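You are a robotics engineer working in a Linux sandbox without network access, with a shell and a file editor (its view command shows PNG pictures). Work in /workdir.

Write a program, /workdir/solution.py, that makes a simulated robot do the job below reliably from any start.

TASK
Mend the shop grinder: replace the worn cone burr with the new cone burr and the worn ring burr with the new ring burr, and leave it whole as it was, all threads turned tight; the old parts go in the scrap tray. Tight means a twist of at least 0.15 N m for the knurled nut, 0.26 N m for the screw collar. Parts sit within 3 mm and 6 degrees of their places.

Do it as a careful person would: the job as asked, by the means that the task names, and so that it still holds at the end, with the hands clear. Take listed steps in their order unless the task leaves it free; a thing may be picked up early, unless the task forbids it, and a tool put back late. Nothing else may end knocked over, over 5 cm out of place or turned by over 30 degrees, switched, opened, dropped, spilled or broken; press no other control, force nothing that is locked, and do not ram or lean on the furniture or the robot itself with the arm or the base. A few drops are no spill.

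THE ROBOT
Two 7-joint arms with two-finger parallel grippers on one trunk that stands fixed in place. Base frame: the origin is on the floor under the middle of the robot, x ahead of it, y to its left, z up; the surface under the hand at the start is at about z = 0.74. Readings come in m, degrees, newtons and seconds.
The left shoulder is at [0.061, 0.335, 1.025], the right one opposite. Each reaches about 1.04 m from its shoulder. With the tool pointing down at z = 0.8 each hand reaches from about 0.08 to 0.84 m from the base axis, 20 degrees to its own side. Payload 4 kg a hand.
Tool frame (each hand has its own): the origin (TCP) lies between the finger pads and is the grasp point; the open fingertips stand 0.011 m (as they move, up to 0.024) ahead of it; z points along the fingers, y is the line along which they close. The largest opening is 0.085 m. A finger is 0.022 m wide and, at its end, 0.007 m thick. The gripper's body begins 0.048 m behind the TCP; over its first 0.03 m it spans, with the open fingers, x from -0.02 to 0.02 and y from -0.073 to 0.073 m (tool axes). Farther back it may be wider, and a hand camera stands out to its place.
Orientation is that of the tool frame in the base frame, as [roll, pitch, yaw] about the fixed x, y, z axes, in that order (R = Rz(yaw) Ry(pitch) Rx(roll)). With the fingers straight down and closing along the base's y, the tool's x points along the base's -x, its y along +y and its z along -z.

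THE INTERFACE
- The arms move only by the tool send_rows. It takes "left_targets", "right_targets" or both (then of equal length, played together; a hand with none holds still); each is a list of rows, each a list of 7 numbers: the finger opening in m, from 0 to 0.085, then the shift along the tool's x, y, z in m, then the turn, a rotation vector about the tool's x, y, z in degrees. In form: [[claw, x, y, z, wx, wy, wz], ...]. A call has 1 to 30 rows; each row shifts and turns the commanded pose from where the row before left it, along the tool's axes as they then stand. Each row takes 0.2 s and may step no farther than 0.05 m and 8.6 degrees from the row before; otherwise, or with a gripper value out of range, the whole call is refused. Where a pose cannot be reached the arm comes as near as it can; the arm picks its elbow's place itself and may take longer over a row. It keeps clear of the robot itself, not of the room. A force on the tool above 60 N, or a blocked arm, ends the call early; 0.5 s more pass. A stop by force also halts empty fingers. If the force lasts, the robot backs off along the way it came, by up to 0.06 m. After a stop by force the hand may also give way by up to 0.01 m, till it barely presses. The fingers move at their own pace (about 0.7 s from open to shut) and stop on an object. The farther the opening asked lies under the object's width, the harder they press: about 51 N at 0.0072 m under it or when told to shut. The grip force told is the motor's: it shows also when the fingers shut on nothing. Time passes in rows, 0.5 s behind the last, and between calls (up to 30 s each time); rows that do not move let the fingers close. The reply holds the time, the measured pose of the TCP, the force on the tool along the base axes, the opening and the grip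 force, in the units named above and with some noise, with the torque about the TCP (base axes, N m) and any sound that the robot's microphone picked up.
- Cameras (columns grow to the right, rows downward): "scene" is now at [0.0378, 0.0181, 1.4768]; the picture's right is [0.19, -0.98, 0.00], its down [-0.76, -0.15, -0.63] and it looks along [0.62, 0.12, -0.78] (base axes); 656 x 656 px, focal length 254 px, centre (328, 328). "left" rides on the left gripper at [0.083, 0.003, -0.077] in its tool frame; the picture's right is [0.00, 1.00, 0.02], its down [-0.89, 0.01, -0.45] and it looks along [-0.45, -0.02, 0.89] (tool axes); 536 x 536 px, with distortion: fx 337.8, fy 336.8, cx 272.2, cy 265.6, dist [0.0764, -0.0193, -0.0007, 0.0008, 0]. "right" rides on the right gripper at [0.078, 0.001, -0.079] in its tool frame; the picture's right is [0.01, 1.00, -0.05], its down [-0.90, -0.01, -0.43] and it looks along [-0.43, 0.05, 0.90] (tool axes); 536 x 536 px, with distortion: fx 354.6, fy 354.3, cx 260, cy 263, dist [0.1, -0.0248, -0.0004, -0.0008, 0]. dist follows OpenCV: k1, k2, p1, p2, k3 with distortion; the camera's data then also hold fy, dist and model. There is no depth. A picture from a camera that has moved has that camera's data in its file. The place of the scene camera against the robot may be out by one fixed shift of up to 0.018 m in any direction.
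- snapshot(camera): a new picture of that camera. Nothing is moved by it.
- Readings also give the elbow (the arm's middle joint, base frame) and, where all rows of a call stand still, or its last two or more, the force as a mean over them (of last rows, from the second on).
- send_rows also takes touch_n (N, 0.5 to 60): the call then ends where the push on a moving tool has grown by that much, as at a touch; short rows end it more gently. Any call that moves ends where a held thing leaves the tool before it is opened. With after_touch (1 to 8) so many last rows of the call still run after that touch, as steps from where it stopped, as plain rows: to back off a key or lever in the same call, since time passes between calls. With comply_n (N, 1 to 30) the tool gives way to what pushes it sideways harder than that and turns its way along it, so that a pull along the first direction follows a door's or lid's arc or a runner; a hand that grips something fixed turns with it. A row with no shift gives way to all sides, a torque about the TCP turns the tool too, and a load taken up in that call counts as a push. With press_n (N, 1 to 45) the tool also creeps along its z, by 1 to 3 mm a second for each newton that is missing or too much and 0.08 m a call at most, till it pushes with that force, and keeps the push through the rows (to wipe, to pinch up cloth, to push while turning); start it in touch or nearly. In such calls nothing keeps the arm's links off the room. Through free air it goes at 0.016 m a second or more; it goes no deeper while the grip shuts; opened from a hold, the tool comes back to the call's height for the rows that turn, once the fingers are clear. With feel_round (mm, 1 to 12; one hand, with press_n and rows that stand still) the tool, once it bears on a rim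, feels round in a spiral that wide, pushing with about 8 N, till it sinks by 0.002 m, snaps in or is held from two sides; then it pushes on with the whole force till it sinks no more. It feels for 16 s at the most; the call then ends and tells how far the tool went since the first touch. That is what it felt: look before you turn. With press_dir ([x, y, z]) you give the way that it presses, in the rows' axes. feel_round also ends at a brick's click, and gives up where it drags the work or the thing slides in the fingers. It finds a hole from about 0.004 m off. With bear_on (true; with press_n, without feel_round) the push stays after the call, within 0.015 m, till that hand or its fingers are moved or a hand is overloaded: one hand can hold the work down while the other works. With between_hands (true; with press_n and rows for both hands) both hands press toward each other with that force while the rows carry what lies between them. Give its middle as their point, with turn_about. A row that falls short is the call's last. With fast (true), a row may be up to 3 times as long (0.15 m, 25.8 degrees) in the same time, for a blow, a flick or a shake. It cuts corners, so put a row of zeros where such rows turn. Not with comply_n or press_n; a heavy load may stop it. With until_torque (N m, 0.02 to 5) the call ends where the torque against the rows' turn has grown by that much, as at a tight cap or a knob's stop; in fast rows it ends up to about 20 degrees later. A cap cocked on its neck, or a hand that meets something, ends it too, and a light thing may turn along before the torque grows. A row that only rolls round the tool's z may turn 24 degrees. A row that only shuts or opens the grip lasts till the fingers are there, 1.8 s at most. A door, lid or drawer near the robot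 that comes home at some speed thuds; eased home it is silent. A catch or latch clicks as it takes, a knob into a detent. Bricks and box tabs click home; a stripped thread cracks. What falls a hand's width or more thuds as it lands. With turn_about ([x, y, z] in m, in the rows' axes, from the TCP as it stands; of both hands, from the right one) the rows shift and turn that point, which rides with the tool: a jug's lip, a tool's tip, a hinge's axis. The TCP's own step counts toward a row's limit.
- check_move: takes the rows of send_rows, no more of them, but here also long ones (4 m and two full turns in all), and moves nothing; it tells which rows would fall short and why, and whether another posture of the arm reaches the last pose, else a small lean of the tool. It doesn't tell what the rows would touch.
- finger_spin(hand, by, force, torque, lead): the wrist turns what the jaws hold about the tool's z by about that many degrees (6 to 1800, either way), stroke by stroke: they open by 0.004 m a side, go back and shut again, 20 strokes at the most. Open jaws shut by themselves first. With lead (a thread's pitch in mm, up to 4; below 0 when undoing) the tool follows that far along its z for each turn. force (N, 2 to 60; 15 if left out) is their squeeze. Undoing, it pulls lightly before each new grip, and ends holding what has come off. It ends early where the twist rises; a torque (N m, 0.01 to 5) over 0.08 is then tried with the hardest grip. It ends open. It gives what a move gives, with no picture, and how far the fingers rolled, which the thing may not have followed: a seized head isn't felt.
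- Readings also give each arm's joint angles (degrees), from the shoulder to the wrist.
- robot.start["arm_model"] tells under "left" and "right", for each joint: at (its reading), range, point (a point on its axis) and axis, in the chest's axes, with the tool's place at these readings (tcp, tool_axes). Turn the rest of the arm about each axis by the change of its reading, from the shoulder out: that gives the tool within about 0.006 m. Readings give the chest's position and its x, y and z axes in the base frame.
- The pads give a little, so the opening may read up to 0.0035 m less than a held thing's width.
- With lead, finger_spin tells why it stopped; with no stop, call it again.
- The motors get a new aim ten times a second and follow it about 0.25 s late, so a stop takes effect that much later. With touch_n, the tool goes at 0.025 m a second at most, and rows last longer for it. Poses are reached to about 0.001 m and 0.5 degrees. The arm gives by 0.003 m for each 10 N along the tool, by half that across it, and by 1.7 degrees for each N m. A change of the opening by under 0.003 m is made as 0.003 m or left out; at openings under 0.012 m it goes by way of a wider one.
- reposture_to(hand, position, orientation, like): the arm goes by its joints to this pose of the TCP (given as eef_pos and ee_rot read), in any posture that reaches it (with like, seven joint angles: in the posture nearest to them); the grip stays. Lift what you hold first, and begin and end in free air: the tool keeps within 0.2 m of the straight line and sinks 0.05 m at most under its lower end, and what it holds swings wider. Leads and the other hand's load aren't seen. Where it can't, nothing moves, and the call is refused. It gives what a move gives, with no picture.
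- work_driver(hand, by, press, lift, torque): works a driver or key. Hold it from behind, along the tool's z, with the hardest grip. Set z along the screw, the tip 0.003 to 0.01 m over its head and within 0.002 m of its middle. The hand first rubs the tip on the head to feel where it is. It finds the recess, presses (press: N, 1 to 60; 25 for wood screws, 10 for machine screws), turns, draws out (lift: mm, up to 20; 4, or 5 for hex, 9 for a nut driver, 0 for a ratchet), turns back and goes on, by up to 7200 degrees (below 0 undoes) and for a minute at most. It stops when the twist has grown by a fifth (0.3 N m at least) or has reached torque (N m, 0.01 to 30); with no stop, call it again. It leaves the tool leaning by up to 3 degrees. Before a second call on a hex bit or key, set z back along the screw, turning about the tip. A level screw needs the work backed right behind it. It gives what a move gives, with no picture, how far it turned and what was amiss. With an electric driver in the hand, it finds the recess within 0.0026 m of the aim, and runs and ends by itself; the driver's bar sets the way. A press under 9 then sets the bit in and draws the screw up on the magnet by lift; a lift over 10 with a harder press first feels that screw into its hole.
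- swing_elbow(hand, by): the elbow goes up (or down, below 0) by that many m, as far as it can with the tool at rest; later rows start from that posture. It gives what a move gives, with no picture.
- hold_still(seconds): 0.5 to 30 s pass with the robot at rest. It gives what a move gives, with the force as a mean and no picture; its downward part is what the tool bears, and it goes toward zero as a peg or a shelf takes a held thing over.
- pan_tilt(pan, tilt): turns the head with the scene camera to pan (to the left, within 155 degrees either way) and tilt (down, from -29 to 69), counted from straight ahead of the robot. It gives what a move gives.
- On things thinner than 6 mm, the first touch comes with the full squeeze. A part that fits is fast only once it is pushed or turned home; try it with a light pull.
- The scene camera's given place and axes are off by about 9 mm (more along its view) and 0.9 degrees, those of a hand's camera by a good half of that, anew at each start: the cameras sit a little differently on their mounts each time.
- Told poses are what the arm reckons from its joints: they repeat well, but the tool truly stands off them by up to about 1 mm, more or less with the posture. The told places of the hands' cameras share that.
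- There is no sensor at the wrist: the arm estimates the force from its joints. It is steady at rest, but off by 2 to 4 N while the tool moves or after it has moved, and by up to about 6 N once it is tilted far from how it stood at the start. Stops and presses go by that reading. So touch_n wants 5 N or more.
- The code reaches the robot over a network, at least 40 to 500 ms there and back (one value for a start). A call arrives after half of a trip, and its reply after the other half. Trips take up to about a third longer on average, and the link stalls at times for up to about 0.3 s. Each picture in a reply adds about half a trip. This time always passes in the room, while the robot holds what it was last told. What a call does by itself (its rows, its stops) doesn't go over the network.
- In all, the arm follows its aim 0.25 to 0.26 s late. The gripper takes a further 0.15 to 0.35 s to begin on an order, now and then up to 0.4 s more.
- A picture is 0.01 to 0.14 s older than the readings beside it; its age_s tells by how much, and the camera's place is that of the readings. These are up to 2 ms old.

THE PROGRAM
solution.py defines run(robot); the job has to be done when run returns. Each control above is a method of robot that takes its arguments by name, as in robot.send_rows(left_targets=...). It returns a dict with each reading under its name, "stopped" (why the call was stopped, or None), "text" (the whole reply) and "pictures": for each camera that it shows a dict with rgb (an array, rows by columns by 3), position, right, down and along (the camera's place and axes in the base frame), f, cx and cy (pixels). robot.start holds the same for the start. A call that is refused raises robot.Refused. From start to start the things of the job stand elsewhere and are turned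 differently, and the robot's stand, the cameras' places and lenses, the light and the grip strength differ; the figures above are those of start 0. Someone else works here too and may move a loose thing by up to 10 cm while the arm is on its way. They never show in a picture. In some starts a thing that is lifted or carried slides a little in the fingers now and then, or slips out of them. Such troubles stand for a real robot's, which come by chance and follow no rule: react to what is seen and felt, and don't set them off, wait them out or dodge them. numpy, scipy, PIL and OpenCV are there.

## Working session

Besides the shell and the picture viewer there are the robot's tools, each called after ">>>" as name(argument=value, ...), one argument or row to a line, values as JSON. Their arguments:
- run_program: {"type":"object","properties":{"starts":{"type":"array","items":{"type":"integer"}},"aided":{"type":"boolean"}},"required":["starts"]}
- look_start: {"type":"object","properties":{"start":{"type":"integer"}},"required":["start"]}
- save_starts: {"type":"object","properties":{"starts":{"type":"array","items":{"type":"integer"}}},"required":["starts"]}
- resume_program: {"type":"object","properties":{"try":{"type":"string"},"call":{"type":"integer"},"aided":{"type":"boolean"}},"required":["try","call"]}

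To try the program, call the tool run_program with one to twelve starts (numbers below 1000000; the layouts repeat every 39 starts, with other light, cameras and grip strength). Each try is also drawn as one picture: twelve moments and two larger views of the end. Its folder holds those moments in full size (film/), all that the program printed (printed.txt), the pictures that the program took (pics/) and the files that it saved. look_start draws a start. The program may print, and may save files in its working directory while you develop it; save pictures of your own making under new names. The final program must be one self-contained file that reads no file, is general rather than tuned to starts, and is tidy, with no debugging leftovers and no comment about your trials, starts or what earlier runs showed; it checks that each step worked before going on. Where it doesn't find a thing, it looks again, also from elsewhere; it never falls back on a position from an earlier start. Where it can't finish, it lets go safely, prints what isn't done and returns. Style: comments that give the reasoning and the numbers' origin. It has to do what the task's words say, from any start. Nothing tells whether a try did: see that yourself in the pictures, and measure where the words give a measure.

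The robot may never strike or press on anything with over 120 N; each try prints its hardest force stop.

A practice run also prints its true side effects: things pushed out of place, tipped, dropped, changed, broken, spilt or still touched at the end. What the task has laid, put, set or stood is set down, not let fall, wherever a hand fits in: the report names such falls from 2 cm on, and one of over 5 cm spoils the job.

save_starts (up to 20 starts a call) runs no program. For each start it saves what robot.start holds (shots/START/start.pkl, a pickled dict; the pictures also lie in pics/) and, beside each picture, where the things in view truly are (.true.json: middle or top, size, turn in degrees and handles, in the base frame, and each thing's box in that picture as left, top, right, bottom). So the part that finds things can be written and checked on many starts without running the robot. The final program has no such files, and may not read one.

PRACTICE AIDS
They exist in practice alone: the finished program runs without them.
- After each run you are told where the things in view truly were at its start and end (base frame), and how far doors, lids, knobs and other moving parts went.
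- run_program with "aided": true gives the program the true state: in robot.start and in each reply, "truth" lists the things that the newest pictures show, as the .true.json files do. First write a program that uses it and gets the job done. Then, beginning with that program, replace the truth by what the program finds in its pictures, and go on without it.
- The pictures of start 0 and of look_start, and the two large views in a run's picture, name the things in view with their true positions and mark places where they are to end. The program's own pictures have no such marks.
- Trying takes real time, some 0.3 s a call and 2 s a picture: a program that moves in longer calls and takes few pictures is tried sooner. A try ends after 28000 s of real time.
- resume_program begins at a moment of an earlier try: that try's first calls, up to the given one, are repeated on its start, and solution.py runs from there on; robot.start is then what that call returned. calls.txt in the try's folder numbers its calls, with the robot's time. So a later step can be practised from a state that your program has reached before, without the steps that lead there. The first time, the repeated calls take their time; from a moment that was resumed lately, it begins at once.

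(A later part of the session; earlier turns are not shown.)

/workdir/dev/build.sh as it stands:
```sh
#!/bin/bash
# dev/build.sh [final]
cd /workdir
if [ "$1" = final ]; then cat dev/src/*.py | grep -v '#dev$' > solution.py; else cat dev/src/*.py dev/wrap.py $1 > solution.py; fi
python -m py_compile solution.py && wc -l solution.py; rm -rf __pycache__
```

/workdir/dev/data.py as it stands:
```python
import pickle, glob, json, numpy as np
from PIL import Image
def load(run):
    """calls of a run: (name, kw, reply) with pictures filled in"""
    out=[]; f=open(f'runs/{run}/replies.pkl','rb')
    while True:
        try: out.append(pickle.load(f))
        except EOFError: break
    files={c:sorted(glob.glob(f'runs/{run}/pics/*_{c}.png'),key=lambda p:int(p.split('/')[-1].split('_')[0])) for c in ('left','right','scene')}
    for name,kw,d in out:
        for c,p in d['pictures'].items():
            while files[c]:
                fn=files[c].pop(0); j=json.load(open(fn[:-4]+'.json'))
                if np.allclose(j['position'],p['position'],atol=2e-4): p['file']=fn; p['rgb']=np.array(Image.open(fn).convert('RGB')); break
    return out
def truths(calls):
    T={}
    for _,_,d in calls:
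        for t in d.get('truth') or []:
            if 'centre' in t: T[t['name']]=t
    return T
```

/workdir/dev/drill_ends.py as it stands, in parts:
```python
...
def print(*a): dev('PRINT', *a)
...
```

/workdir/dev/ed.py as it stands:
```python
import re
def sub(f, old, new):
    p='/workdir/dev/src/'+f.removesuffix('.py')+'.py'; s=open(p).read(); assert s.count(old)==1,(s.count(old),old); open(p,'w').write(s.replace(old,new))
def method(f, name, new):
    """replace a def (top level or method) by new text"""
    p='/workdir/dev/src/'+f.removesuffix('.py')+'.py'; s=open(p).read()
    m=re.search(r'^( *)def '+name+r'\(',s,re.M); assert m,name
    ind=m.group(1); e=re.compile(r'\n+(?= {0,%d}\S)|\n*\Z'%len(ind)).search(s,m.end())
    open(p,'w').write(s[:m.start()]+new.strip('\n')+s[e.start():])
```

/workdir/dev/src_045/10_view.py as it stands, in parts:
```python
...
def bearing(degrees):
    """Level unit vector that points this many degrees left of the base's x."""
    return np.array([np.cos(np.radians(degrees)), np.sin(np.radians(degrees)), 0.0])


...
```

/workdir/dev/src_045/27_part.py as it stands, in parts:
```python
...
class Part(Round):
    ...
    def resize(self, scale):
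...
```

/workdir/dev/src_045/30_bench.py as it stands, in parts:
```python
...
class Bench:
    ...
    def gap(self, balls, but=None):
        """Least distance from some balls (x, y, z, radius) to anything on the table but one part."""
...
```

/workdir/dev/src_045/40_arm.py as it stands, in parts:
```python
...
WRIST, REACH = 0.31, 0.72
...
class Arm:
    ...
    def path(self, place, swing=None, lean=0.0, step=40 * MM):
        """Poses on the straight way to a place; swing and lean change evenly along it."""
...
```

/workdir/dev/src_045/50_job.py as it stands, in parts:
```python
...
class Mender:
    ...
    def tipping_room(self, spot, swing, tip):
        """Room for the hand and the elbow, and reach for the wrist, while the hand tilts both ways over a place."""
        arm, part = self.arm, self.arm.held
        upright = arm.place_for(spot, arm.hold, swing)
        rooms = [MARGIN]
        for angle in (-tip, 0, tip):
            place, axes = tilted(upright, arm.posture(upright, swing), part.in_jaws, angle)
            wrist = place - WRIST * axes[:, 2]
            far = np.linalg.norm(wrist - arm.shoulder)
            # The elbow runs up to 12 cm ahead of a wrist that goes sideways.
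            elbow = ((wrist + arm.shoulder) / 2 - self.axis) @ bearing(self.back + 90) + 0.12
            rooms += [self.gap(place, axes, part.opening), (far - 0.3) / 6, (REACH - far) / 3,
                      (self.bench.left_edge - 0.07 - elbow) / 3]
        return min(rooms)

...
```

```bash
cd /workdir && python - <<'E'
import sys; sys.path.insert(0,'dev')
from ed import *
sub('50_job', '''            # The elbow runs up to 12 cm ahead of a wrist that goes sideways.
            elbow = ((wrist + arm.shoulder) / 2 - self.axis) @ bearing(self.back + 90) + 0.12
            rooms += [self.gap(place, axes, part.opening), (far - 0.3) / 6, (REACH - far) / 3,
                      (self.bench.left_edge - 0.07 - elbow) / 3]
''', '''            # The elbow runs up to 15 cm ahead of a wrist that goes sideways.
            elbow = ((wrist + arm.shoulder) / 2 - self.axis) @ bearing(self.back + 90) + 0.15
            rooms += [self.gap(place, axes, part.opening), self.bench.left_edge - 0.07 - elbow,
                      (far - 0.3) / 6, (REACH - far) / 3]
''')
E
python dev/t_tip.py 031 032 2>&1 | sed 's/ edge.*//' ; python dev/t_242.py 2>&1 | tail -14
```

```text
start195 0.33 [40, 16, 20, 19, 22] 38:-3 38:2 38:2 38:-3 38:14
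start196 0.329 [32, 28, 20, 22, 22] 38:15 38:15 38:15 38:14 38:12
start197 0.328 [25, 32, 28, 25, 26] 38:15 38:15 38:13 38:15 38:15
start198 0.331 [36, 31, 31, 31, 22] 38:15 38:15 38:15 38:15 38:9
start199 0.332 [29, 31, 23, 25, 21] 38:12 38:9 38:11 38:6 38:-1
start200 0.331 [44, 32, 29, 23, 14] 38:15 38:15 38:15 38:15 38:15
start201 0.331 [29, 14, 14, 27, 27] 38:-8 38:-10 38:-10 38:-8 38:-63
start202 0.331 [28, 19, 25, 15, 25] 38:15 38:13 38:15 38:14 29:-25
start203 0.331 [25, 1, 17, 24, 14] 38:13 38:12 38:15 38:15 38:15
start204 0.332 [20, 16, 26, 23, 27] 38:0 38:8 38:0 38:-2 29:14
start205 0.33 [28, 25, 29, 23, 25] 38:15 38:15 38:15 38:15 38:-2
start206 0.331 [29, 28, 31, 33, 28] 38:15 38:15 38:15 38:15 38:-42
start207 0.332 [18, 20, 20, 27, 16] 38:15 38:14 38:15 38:15 38:15
start208 0.331 [31, 48, 20, 24, 17] 38:4 38:5 38:4 38:-2 38:0
start209 0.332 [29, 16, 13, 17, 21] 38:-6 29:4 29:4 38:-5 38:-14
start210 0.329 [38, 26, 35, 27, 21] 38:-1 38:4 38:-1 38:-3 38:-7
start211 0.333 [52, 24, 37, 33, 28] 38:15 38:15 38:15 38:15 38:0
start212 0.331 [18, 28, 23, 17, 22] 38:4 38:4 38:7 38:2 38:1
start213 0.331 [33, 18, 25, 26, 23] 38:15 38:15 38:15 38:15 38:15
start214 0.331 [38, 32, 23, 17, 28] 38:1 38:1 38:-3 38:-5 38:14
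start215 0.327 [48, 32, 18, 19, 29] 29:5 29:5 29:6 38:-4 38:-2
start216 0.33 [37, 16, 20, 28, 36] 38:0 38:12 38:-12 38:-14 29:15
start217 0.33 [42, 24, 28, 20, 25] 38:15 38:15 38:15 38:15 38:1
start218 0.328 [28, 8, 22, 25, 18] 38:10 38:7 38:8 38:10 38:2
   spots 50 -3.6 [0.59 0.08] (np.float64(150.0), 29) [-3.3 26.1 -3.6 26.2] [ 2.  2. -3.] 0.17
   all 181 -4.9 [ 0.48 -0.02] (np.float64(165.0), 29) [-4.9 15.5  6.5 39.4] [-4. -1. -5.] 0.04
031_start201
   spots 33 -2.0 [0.48 0.12] (np.float64(195.0), 29) [-2.   4.1 29.5 13.2] [-2.  5.  7.] 0.01
   all 79 -16.7 [0.5  0.12] (np.float64(195.0), 29) [-16.7   6.7  24.1  13.4] [-17.   1.   2.] 0.03
032_start209
   spots 36 4.1 [0.45 0.06] (np.float64(165.0), 29) [ 5.7  4.1 29.5 16.2] [ 6. 14. 12.] 0.02
   all 100 -2.3 [0.47 0.08] (np.float64(180.0), 29) [-2.3  3.8 25.9 18.9] [-2.  4. 16.] 0.04
032_start210
   spots 43 5.4 [0.41 0.18] (np.float64(105.0), 29) [ 5.4 13.  88.5 18.2] [ 5. 19. 11.] 0.02
   all 304 6.1 [0.43 0.02] (np.float64(45.0), 29) [ 6.1 14.5 37.8 69.3] [11.  8.  6.] 0.03
032_start214
   spots 35 -1.1 [ 0.46 -0.04] (np.float64(90.0), 29) [-1.1 41.7 49.9 33.4] [ 3. -1.  2.] 0.03
   all 138 -4.3 [ 0.46 -0.05] (np.float64(90.0), 38) [-4.3 42.1 44.5 28. ] [ 7. -4. -3.] 0.03
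```

```bash
cd /workdir && dev/build.sh final && python dev/lint.py solution.py; awk 'length>120' solution.py | wc -l; grep -n "dev(\|versus\|dump(\|open(\|truth" solution.py; cp solution.py dev/final_046.py; cp -r dev/src dev/src_046
```

```text
1604 solution.py
undefined trouble
0
```

>>> run_program(
  starts=[243,244,245,246,247,248,249,250,251,252,253,254],
)

```text
start 243: the program ran to its end; ended at 1603 s after 823 calls; force stops 0; side effects: none; picture: runs/047_start243/film.png
truly, at the start (base frame, m): new cone burr middle [0.476, 0.101, 0.745], turned 97.0 degrees; new ring burr middle [0.436, -0.05, 0.744], turned 157.0 degrees; bean hopper middle [0.606, 0.121, 0.944], turned -101.0 degrees; hopper lid middle [0.606, 0.121, 1.0], turned -101.0 degrees; screw collar middle [0.606, 0.121, 0.881], turned -101.0 degrees; scrap tray top [0.762, 0.277, 0.736], turned -90.0 degrees; outlet gate middle [0.466, -0.219, 0.775], turned -68.0 degrees
truly, at the end (base frame, m): bean hopper middle [0.606, 0.121, 0.944], turned -101.0 degrees; hopper lid middle [0.606, 0.12, 1.0], turned -102.0 degrees; screw collar middle [0.606, 0.121, 0.881], turned 159.0 degrees; worn cone burr middle [0.762, 0.241, 0.749], turned -99.0 degrees; worn ring burr middle [0.762, 0.298, 0.748], turned -113.0 degrees; scrap tray top [0.762, 0.277, 0.736], turned -90.0 degrees; tumbler middle [0.656, -0.025, 0.778], turned -7.0 degrees; outlet gate middle [0.466, -0.219, 0.775], turned -68.0 degrees

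start 244: the program ran to its end; ended at 1604 s after 856 calls; force stops 0; side effects: none; picture: runs/047_start244/film.png
truly, at the start (base frame, m): new cone burr middle [0.49, -0.128, 0.76], turned 155.0 degrees; new ring burr middle [0.486, 0.009, 0.759], turned -130.0 degrees; bean hopper middle [0.565, 0.161, 0.961], turned -89.0 degrees; hopper lid middle [0.565, 0.161, 1.018], turned -89.0 degrees; screw collar middle [0.565, 0.161, 0.898], turned -89.0 degrees; scrap tray top [0.65, 0.386, 0.751], turned -99.0 degrees; thick bleach bottle middle [0.442, 0.408, 0.881], turned 146.0 degrees; outlet gate middle [0.439, -0.183, 0.788], turned -129.0 degrees; slotted block middle [0.439, -0.183, 0.759], turned -129.0 degrees; white bush middle [0.558, -0.189, 0.761], turned -60.0 degrees
truly, at the end (base frame, m): bean hopper middle [0.565, 0.161, 0.961], turned -89.0 degrees; hopper lid middle [0.565, 0.162, 1.018], turned -89.0 degrees; screw collar middle [0.565, 0.161, 0.898], turned 138.0 degrees; worn cone burr middle [0.645, 0.351, 0.764], turned -24.0 degrees; worn ring burr middle [0.653, 0.406, 0.763], turned -108.0 degrees; scrap tray top [0.65, 0.386, 0.751], turned -99.0 degrees; outlet gate middle [0.439, -0.183, 0.788], turned -129.0 degrees

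start 245: the program ran to its end; ended at 1585 s after 839 calls; force stops 0; side effects: none; picture: runs/047_start245/film.png
truly, at the start (base frame, m): new cone burr middle [0.487, 0.074, 0.75], turned -127.0 degrees; new ring burr middle [0.395, 0.191, 0.749], turned -99.0 degrees; bean hopper middle [0.509, 0.276, 0.948], turned -77.0 degrees; hopper lid middle [0.509, 0.276, 1.004], turned -77.0 degrees; screw collar middle [0.509, 0.276, 0.886], turned -77.0 degrees; scrap tray top [0.552, 0.468, 0.741], turned -64.0 degrees; outlet gate middle [0.449, -0.102, 0.785], turned -69.0 degrees; white bush middle [0.541, -0.062, 0.751], turned -39.0 degrees; slotted block middle [0.449, -0.102, 0.75], turned -69.0 degrees; star knob middle [0.628, -0.029, 0.753], turned -111.0 degrees
truly, at the end (base frame, m): bean hopper middle [0.509, 0.276, 0.948], turned -79.0 degrees; hopper lid middle [0.51, 0.276, 1.004], turned -77.0 degrees; screw collar middle [0.509, 0.276, 0.886], turned -70.0 degrees; worn cone burr middle [0.567, 0.436, 0.754], turned -58.0 degrees; worn ring burr middle [0.542, 0.486, 0.753], turned -6.0 degrees; scrap tray top [0.552, 0.468, 0.741], turned -64.0 degrees; outlet gate middle [0.449, -0.102, 0.785], turned -69.0 degrees; star knob middle [0.628, -0.029, 0.753], turned -111.0 degrees; white bush middle [0.541, -0.062, 0.751], turned -39.0 degrees

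start 246: the program ran to its end; ended at 1478 s after 814 calls; force stops 0; side effects: none; picture: runs/047_start246/film.png
truly, at the start (base frame, m): new cone burr middle [0.697, -0.009, 0.76], turned -155.0 degrees; new ring burr middle [0.492, -0.026, 0.759], turned 3.0 degrees; bean hopper middle [0.596, 0.125, 0.951], turned -97.0 degrees; hopper lid middle [0.596, 0.125, 1.005], turned -97.0 degrees; screw collar middle [0.596, 0.125, 0.891], turned 140.0 degrees; scrap tray top [0.729, 0.292, 0.752], turned -114.0 degrees; outlet gate middle [0.406, -0.206, 0.789], turned -103.0 degrees; slotted block middle [0.406, -0.206, 0.759], turned -103.0 degrees; white bush middle [0.513, -0.223, 0.76], turned -96.0 degrees
truly, at the end (base frame, m): bean hopper middle [0.596, 0.125, 0.95], turned -98.0 degrees; hopper lid middle [0.596, 0.126, 1.004], turned -99.0 degrees; screw collar middle [0.596, 0.125, 0.89], turned 51.0 degrees; worn cone burr middle [0.716, 0.26, 0.764], turned 38.0 degrees; worn ring burr middle [0.738, 0.311, 0.763], turned -62.0 degrees; scrap tray top [0.73, 0.292, 0.752], turned -114.0 degrees; outlet gate middle [0.406, -0.206, 0.789], turned -103.0 degrees

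start 247: the program ran to its end; ended at 1549 s after 819 calls; force stops 0; side effects: none; picture: runs/047_start247/film.png
truly, at the start (base frame, m): new cone burr middle [0.739, 0.401, 0.743], turned 14.0 degrees; new ring burr middle [0.628, 0.228, 0.742], turned 81.0 degrees; bean hopper middle [0.634, 0.357, 0.93], turned -76.0 degrees; hopper lid middle [0.634, 0.357, 0.983], turned -76.0 degrees; screw collar middle [0.634, 0.357, 0.871], turned -76.0 degrees; scrap tray top [0.666, 0.579, 0.734], turned -63.0 degrees
truly, at the end (base frame, m): bean hopper middle [0.635, 0.357, 0.93], turned -76.0 degrees; hopper lid middle [0.634, 0.356, 0.983], turned -76.0 degrees; screw collar middle [0.634, 0.357, 0.871], turned -62.0 degrees; worn cone burr middle [0.682, 0.548, 0.746], turned -149.0 degrees; worn ring burr middle [0.657, 0.597, 0.746], turned -99.0 degrees; scrap tray top [0.666, 0.579, 0.734], turned -63.0 degrees; outlet gate middle [0.644, -0.009, 0.777], turned -120.0 degrees; white bush middle [0.69, 0.035, 0.745], turned -108.0 degrees

start 248: the program ran to its end; ended at 1601 s after 859 calls; force stops 0; side effects: none; picture: runs/047_start248/film.png
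truly, at the start (base frame, m): new cone burr middle [0.715, -0.138, 0.751], turned 71.0 degrees; new ring burr middle [0.626, -0.038, 0.75], turned 102.0 degrees; bean hopper middle [0.628, 0.13, 0.952], turned -95.0 degrees; hopper lid middle [0.628, 0.13, 1.009], turned -95.0 degrees; screw collar middle [0.628, 0.13, 0.888], turned -95.0 degrees; scrap tray top [0.752, 0.317, 0.742], turned -87.0 degrees; outlet gate middle [0.47, -0.181, 0.779], turned -132.0 degrees; thick bleach bottle middle [0.53, 0.312, 0.871], turned 82.0 degrees; slotted block middle [0.47, -0.181, 0.749], turned -132.0 degrees
truly, at the end (base frame, m): bean hopper middle [0.628, 0.13, 0.952], turned -95.0 degrees; hopper lid middle [0.627, 0.13, 1.009], turned -95.0 degrees; screw collar middle [0.628, 0.13, 0.888], turned -64.0 degrees; worn cone burr middle [0.754, 0.282, 0.755], turned 162.0 degrees; worn ring burr middle [0.751, 0.337, 0.754], turned -119.0 degrees; scrap tray top [0.752, 0.317, 0.742], turned -87.0 degrees; outlet gate middle [0.47, -0.181, 0.779], turned -132.0 degrees

start 249: the program ran to its end; ended at 1894 s after 858 calls; force stops 0; side effects: none; picture: runs/047_start249/film.png
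truly, at the start (base frame, m): new cone burr middle [0.67, -0.004, 0.759], turned -19.0 degrees; new ring burr middle [0.661, 0.326, 0.759], turned -104.0 degrees; bean hopper middle [0.574, 0.266, 0.949], turned -88.0 degrees; hopper lid middle [0.574, 0.266, 1.002], turned -88.0 degrees; screw collar middle [0.574, 0.266, 0.889], turned -88.0 degrees; scrap tray top [0.667, 0.495, 0.752], turned -107.0 degrees; washing-up liquid middle [0.443, 0.442, 0.843], turned 137.0 degrees; outlet gate middle [0.457, -0.073, 0.792], turned -81.0 degrees; slotted block middle [0.457, -0.073, 0.76], turned -81.0 degrees; white bush middle [0.525, -0.086, 0.759], turned -101.0 degrees
truly, at the end (base frame, m): bean hopper middle [0.575, 0.266, 0.949], turned -86.0 degrees; hopper lid middle [0.574, 0.265, 1.003], turned -87.0 degrees; screw collar middle [0.574, 0.266, 0.889], turned -59.0 degrees; worn cone burr middle [0.659, 0.46, 0.764], turned 51.0 degrees; worn ring burr middle [0.675, 0.515, 0.763], turned -139.0 degrees; scrap tray top [0.668, 0.495, 0.752], turned -107.0 degrees; outlet gate middle [0.457, -0.073, 0.792], turned -81.0 degrees

start 250: the program ran to its end; ended at 1872 s after 848 calls; force stops 0; side effects: none; picture: runs/047_start250/film.png
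truly, at the start (base frame, m): new cone burr middle [0.575, 0.077, 0.761], turned 60.0 degrees; new ring burr middle [0.65, 0.15, 0.76], turned 60.0 degrees; bean hopper middle [0.606, 0.256, 0.96], turned -87.0 degrees; hopper lid middle [0.606, 0.256, 1.016], turned -87.0 degrees; screw collar middle [0.606, 0.256, 0.897], turned -87.0 degrees; scrap tray top [0.693, 0.478, 0.752], turned -77.0 degrees; outlet gate middle [0.525, -0.067, 0.794], turned -100.0 degrees; slotted block middle [0.525, -0.067, 0.76], turned -100.0 degrees; white bush middle [0.612, -0.095, 0.761], turned -51.0 degrees
truly, at the end (base frame, m): bean hopper middle [0.606, 0.256, 0.96], turned -87.0 degrees; hopper lid middle [0.606, 0.257, 1.016], turned -87.0 degrees; screw collar middle [0.606, 0.256, 0.897], turned 123.0 degrees; worn cone burr middle [0.702, 0.443, 0.764], turned -69.0 degrees; worn ring burr middle [0.689, 0.498, 0.763], turned -109.0 degrees; scrap tray top [0.693, 0.478, 0.752], turned -77.0 degrees; outlet gate middle [0.525, -0.067, 0.794], turned -100.0 degrees; leaflet middle [0.872, 0.049, 0.875], turned -78.0 degrees; slotted block middle [0.525, -0.067, 0.76], turned -100.0 degrees

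start 251: the program ran to its end; ended at 1413 s after 774 calls; force stops 0; side effects: none; picture: runs/047_start251/film.png
truly, at the start (base frame, m): new cone burr middle [0.591, 0.106, 0.749], turned -121.0 degrees; new ring burr middle [0.66, 0.043, 0.748], turned 8.0 degrees; bean hopper middle [0.653, 0.255, 0.946], turned -89.0 degrees; hopper lid middle [0.653, 0.255, 1.002], turned -89.0 degrees; screw collar middle [0.653, 0.255, 0.884], turned -89.0 degrees; scrap tray top [0.741, 0.439, 0.74], turned -103.0 degrees; outlet gate middle [0.553, -0.098, 0.784], turned -104.0 degrees
truly, at the end (base frame, m): bean hopper middle [0.654, 0.255, 0.946], turned -90.0 degrees; hopper lid middle [0.653, 0.255, 1.002], turned -89.0 degrees; screw collar middle [0.653, 0.255, 0.884], turned 109.0 degrees; worn cone burr middle [0.733, 0.404, 0.753], turned 59.0 degrees; worn ring burr middle [0.747, 0.459, 0.752], turned -56.0 degrees; scrap tray top [0.741, 0.439, 0.74], turned -103.0 degrees; outlet gate middle [0.553, -0.098, 0.784], turned -104.0 degrees

start 252: the program ran to its end; ended at 1634 s after 787 calls; force stops 0; side effects: none; picture: runs/047_start252/film.png
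truly, at the start (base frame, m): new cone burr middle [0.531, 0.007, 0.744], turned 113.0 degrees; new ring burr middle [0.526, -0.098, 0.743], turned -51.0 degrees; bean hopper middle [0.584, 0.2, 0.945], turned -92.0 degrees; hopper lid middle [0.584, 0.2, 1.002], turned -92.0 degrees; screw collar middle [0.584, 0.2, 0.882], turned -92.0 degrees; scrap tray top [0.697, 0.408, 0.735], turned -103.0 degrees; outlet gate middle [0.508, -0.175, 0.773], turned -87.0 degrees; slotted block middle [0.508, -0.175, 0.742], turned -87.0 degrees; white bush middle [0.589, -0.165, 0.744], turned -85.0 degrees
truly, at the end (base frame, m): bean hopper middle [0.584, 0.199, 0.945], turned -89.0 degrees; hopper lid middle [0.584, 0.2, 1.002], turned -92.0 degrees; screw collar middle [0.584, 0.2, 0.882], turned -70.0 degrees; worn cone burr middle [0.69, 0.374, 0.748], turned 46.0 degrees; worn ring burr middle [0.703, 0.428, 0.747], turned -39.0 degrees; scrap tray top [0.697, 0.408, 0.735], turned -103.0 degrees; outlet gate middle [0.508, -0.175, 0.773], turned -87.0 degrees; leaflet middle [0.841, -0.026, 0.874], turned -85.0 degrees

start 253: the program ran to its end; ended at 1617 s after 836 calls; force stops 0; side effects: none; picture: runs/047_start253/film.png
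truly, at the start (base frame, m): new cone burr middle [0.566, -0.012, 0.753], turned -48.0 degrees; new ring burr middle [0.668, -0.068, 0.752], turned 154.0 degrees; bean hopper middle [0.65, 0.088, 0.942], turned -102.0 degrees; hopper lid middle [0.65, 0.088, 0.995], turned -102.0 degrees; screw collar middle [0.65, 0.088, 0.882], turned -102.0 degrees; scrap tray top [0.773, 0.254, 0.746], turned -116.0 degrees; outlet gate middle [0.435, -0.214, 0.788], turned -77.0 degrees
truly, at the end (base frame, m): bean hopper middle [0.649, 0.088, 0.942], turned -102.0 degrees; hopper lid middle [0.649, 0.088, 0.995], turned -103.0 degrees; screw collar middle [0.65, 0.088, 0.882], turned 29.0 degrees; worn cone burr middle [0.759, 0.221, 0.758], turned -14.0 degrees; worn ring burr middle [0.782, 0.272, 0.757], turned -159.0 degrees; scrap tray top [0.773, 0.254, 0.746], turned -116.0 degrees; outlet gate middle [0.435, -0.214, 0.788], turned -77.0 degrees

start 254: the program ran to its end; ended at 1595 s after 861 calls; force stops 0; side effects: none; picture: runs/047_start254/film.png
truly, at the start (base frame, m): new cone burr middle [0.494, 0.13, 0.76], turned -161.0 degrees; new ring burr middle [0.649, -0.015, 0.76], turned 117.0 degrees; bean hopper middle [0.645, 0.127, 0.954], turned -93.0 degrees; hopper lid middle [0.645, 0.127, 1.008], turned -93.0 degrees; screw collar middle [0.645, 0.127, 0.893], turned 152.0 degrees; scrap tray top [0.769, 0.319, 0.752], turned -98.0 degrees; outlet gate middle [0.503, -0.187, 0.792], turned -138.0 degrees; slotted block middle [0.503, -0.187, 0.76], turned -138.0 degrees
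truly, at the end (base frame, m): bean hopper middle [0.645, 0.127, 0.953], turned -92.0 degrees; hopper lid middle [0.645, 0.127, 1.008], turned -93.0 degrees; screw collar middle [0.645, 0.127, 0.892], turned 157.0 degrees; worn cone burr middle [0.765, 0.284, 0.764], turned 58.0 degrees; worn ring burr middle [0.774, 0.34, 0.763], turned -43.0 degrees; scrap tray top [0.769, 0.319, 0.752], turned -98.0 degrees; outlet gate middle [0.503, -0.187, 0.792], turned -138.0 degrees; leaflet middle [0.894, -0.056, 0.888], turned -87.0 degrees; white bush middle [0.628, -0.204, 0.762], turned -75.0 degrees
Beginning this step anew, as the new ring burr slipped out of the fingers.
Beginning this step anew, as the new ring burr slipped out of the fingers.
```

```bash
cd /workdir && for d in runs/047_start*; do echo "$d: $(cat $d/printed.txt | tr '\n' '|')"; done; ls runs/047_start254 runs/047_start254/film; grep -c . runs/047_start254/calls.txt; for d in runs/047_start*; do echo $d $(grep -c finger_spin $d/calls.txt); done; grep finger_spin runs/047_start254/calls.txt | cut -c1-400; python -c "
from PIL import Image; print(Image.open('runs/047_start254/film.png').size)"
```

```text
runs/047_start243: 
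runs/047_start244: 
runs/047_start245: 
runs/047_start246: 
runs/047_start247: 
runs/047_start248: 
runs/047_start249: 
runs/047_start250: 
runs/047_start251: 
runs/047_start252: 
runs/047_start253: 
runs/047_start254: Beginning this step anew, as the new ring burr slipped out of the fingers.|Beginning this step anew, as the new ring burr slipped out of the fingers.|
runs/047_start254:
calls.txt
film
film.png
pics
printed.txt
solution.py

runs/047_start254/film:
00_0s.png
01_54s.png
02_97s.png
03_154s.png
04_247s.png
05_359s.png
06_561s.png
07_732s.png
08_902s.png
09_1114s.png
10_1306s.png
11_1595s.png
861
runs/047_start243 2
runs/047_start244 2
runs/047_start245 2
runs/047_start246 2
runs/047_start247 2
runs/047_start248 2
runs/047_start249 2
runs/047_start250 2
runs/047_start251 2
runs/047_start252 2
runs/047_start253 2
runs/047_start254 2
589 1107.6 s finger_spin
776 1488.3 s finger_spin
(1280, 1000)
```

View /workdir/runs/047_start254/film.png

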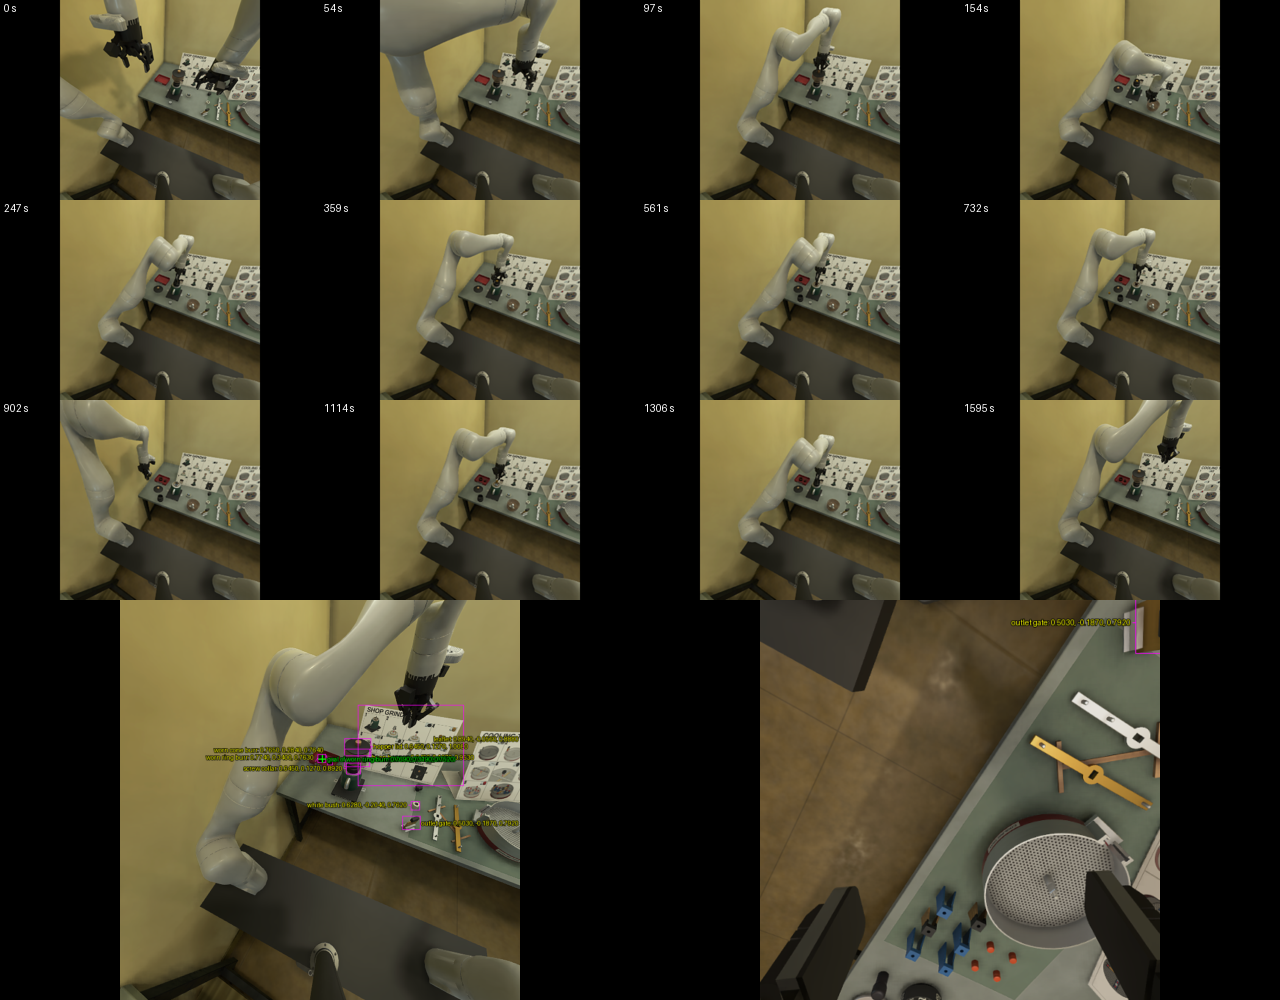

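```bash
cd /workdir && python - <<'E'
import glob, numpy as np, cv2
from PIL import Image
ims=[]
for d in sorted(glob.glob('runs/047_start*')):
    f=sorted(glob.glob(d+'/film/*.png'))[-1]
    im=np.array(Image.open(f).convert('RGB'))
    h=im.shape[0]; s=h/656
    c=im[int(130*s):int(400*s), int(240*s):int(560*s)]
    c=cv2.resize(c,(480,405),interpolation=cv2.INTER_CUBIC)
    cv2.putText(c,d[-3:],(5,20),0,0.7,(255,255,255),2); ims.append(c)
Image.fromarray(np.vstack([np.hstack(ims[i:i+4]) for i in range(0,12,4)])).save('/tmp/ends.png')
E
grep -n "snapshot" runs/047_start254/calls.txt | tail -25; ls runs/047_start254/pics | grep png | tail -22
```

```text
256:256 447.7 s snapshot
387:387 715.6 s snapshot
421:421 768.1 s snapshot
425:425 774.5 s snapshot
428:428 778.1 s snapshot
464:464 833.8 s snapshot
469:469 839.7 s snapshot
500:500 884.3 s snapshot
503:503 887.9 s snapshot
604:604 1123.7 s snapshot
607:607 1127.3 s snapshot
623:623 1148.9 s snapshot
626:626 1152.0 s snapshot
629:629 1155.3 s snapshot
645:645 1187.6 s snapshot
650:650 1193.9 s snapshot
655:655 1201.9 s snapshot
687:687 1257.5 s snapshot
690:690 1261.2 s snapshot
791:791 1505.7 s snapshot
794:794 1509.4 s snapshot
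821:821 1542.2 s snapshot
824:824 1545.8 s snapshot
828:828 1551.0 s snapshot
831:831 1554.7 s snapshot
474_left.png
477_left.png
514_left.png
519_left.png
551_left.png
554_left.png
660_left.png
663_left.png
679_left.png
682_left.png
685_left.png
702_left.png
707_left.png
712_left.png
745_left.png
748_left.png
852_left.png
855_left.png
883_left.png
886_left.png
890_left.png
893_left.png
```

View /tmp/ends.png

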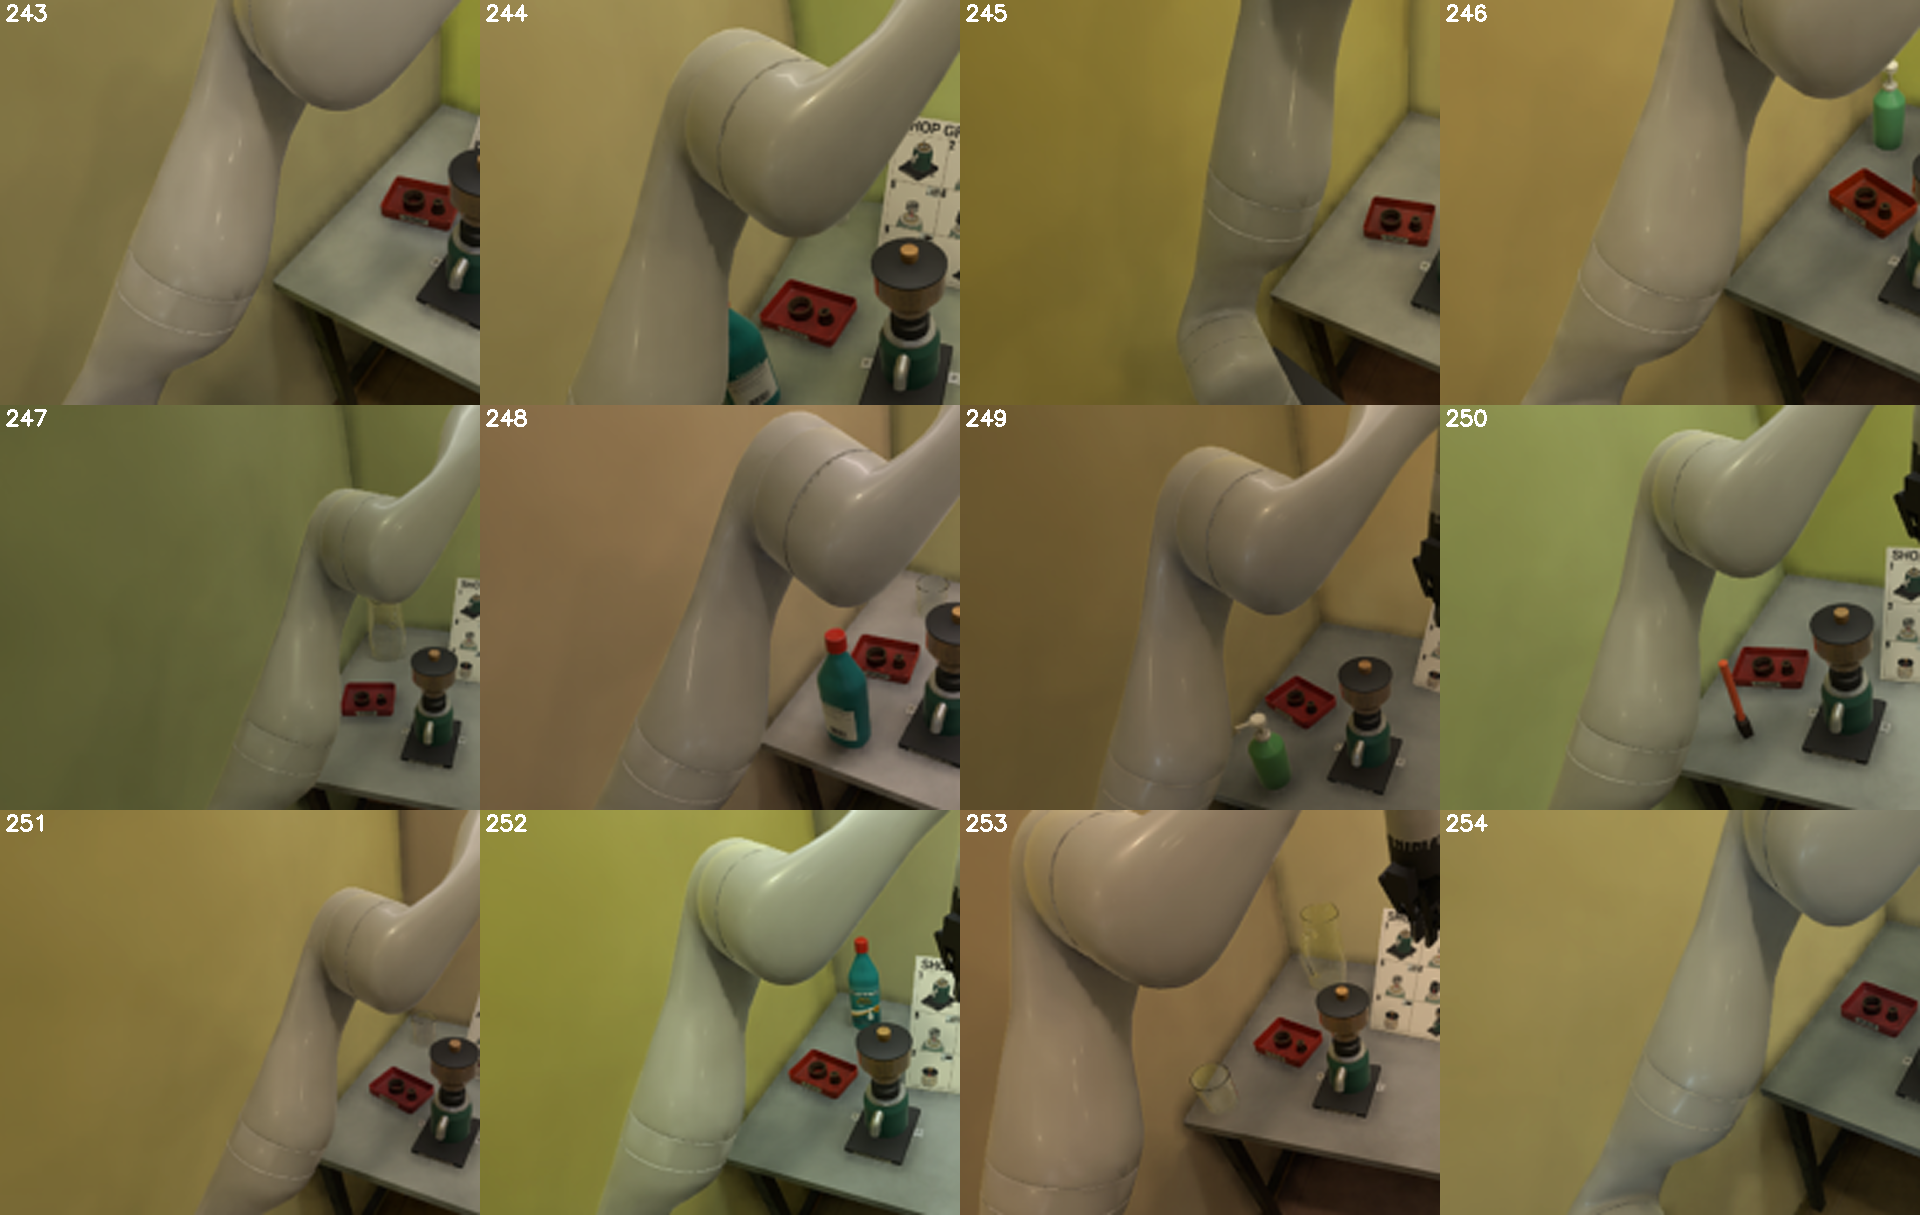

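```bash
cd /workdir && cmp solution.py dev/final_046.py && cmp solution.py runs/047_start254/solution.py && echo same && python - <<'E'
import glob, numpy as np, cv2
from PIL import Image
def tile(f,label,size=400):
    im=cv2.resize(np.array(Image.open(f).convert('RGB')),(size,size),interpolation=cv2.INTER_AREA)
    cv2.putText(im,label,(5,20),0,0.7,(255,255,0),2); return im
ims=[tile(sorted(glob.glob(d+'/pics/*_left.png'))[-1],d[-3:]) for d in sorted(glob.glob('runs/047_start*'))]
Image.fromarray(np.vstack([np.hstack(ims[i:i+4]) for i in range(0,12,4)])).save('/tmp/last.png')
ims=[tile(f'runs/047_start254/pics/{n}_left.png',str(n)) for n in (660,679,685,702,707,712,745,748)]
Image.fromarray(np.vstack([np.hstack(ims[i:i+4]) for i in range(0,8,4)])).save('/tmp/slip.png')
E
sed -n 608,690p runs/047_start254/calls.txt | tr '\n' ';' | cut -c1-2500
```

```text
same
608 1128.8 s send_rows;609 1129.6 s send_rows;610 1131.6 s send_rows;611 1132.3 s send_rows;612 1133.2 s send_rows;613 1134.2 s send_rows;614 1135.7 s send_rows;615 1137.5 s send_rows;616 1138.7 s send_rows;617 1140.3 s send_rows;618 1141.2 s send_rows;619 1143.6 s send_rows;620 1146.3 s send_rows;621 1148.1 s send_rows;622 1148.8 s send_rows;623 1148.9 s snapshot;624 1151.2 s send_rows;625 1152.0 s send_rows;626 1152.0 s snapshot;627 1154.5 s send_rows;628 1155.3 s send_rows;629 1155.3 s snapshot;630 1167.7 s send_rows;631 1168.5 s send_rows;632 1170.5 s send_rows;633 1171.3 s send_rows;634 1172.3 s send_rows;635 1173.0 s send_rows;636 1174.6 s send_rows;637 1176.4 s send_rows;638 1177.6 s send_rows;639 1178.8 s send_rows;640 1179.8 s send_rows;641 1182.1 s send_rows;642 1185.3 s send_rows;643 1186.8 s send_rows;644 1187.5 s send_rows;645 1187.6 s snapshot;646 1188.4 s send_rows;647 1192.3 s send_rows;648 1193.1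 s send_rows;649 1193.8 s send_rows;650 1193.9 s snapshot;651 1195.5 s send_rows;652 1199.5 s send_rows;653 1201.1 s send_rows;654 1201.8 s send_rows;655 1201.9 s snapshot;656 1213.4 s send_rows;657 1217.9 s send_rows;658 1219.7 s send_rows;659 1221.6 s send_rows;660 1222.4 s send_rows;661 1223.3 s send_rows;662 1224.1 s send_rows;663 1225.6 s send_rows;664 1227.5 s send_rows;665 1228.7 s send_rows;666 1230.6 s send_rows;667 1232.5 s send_rows;668 1235.5 s send_rows;669 1236.2 s send_rows;670 1237.0 s send_rows;671 1240.3 s send_rows;672 1241.0 s send_rows;673 1242.8 s send_rows;674 1244.2 s send_rows;675 1245.4 s send_rows;676 1246.2 s send_rows;677 1247.3 s send_rows;678 1248.1 s send_rows;679 1249.0 s send_rows;680 1249.9 s send_rows;681 1252.3 s send_rows;682 1253.0 s send_rows;683 1253.8 s send_rows;684 1255.5 s send_rows;685 1256.7 s send_rows;686 1257.5 s send_rows;687 1257.5 s snapshot;688 1260.4 s send_rows;689 1261.2 s send_rows;690 1261.2 s snapshot;
```

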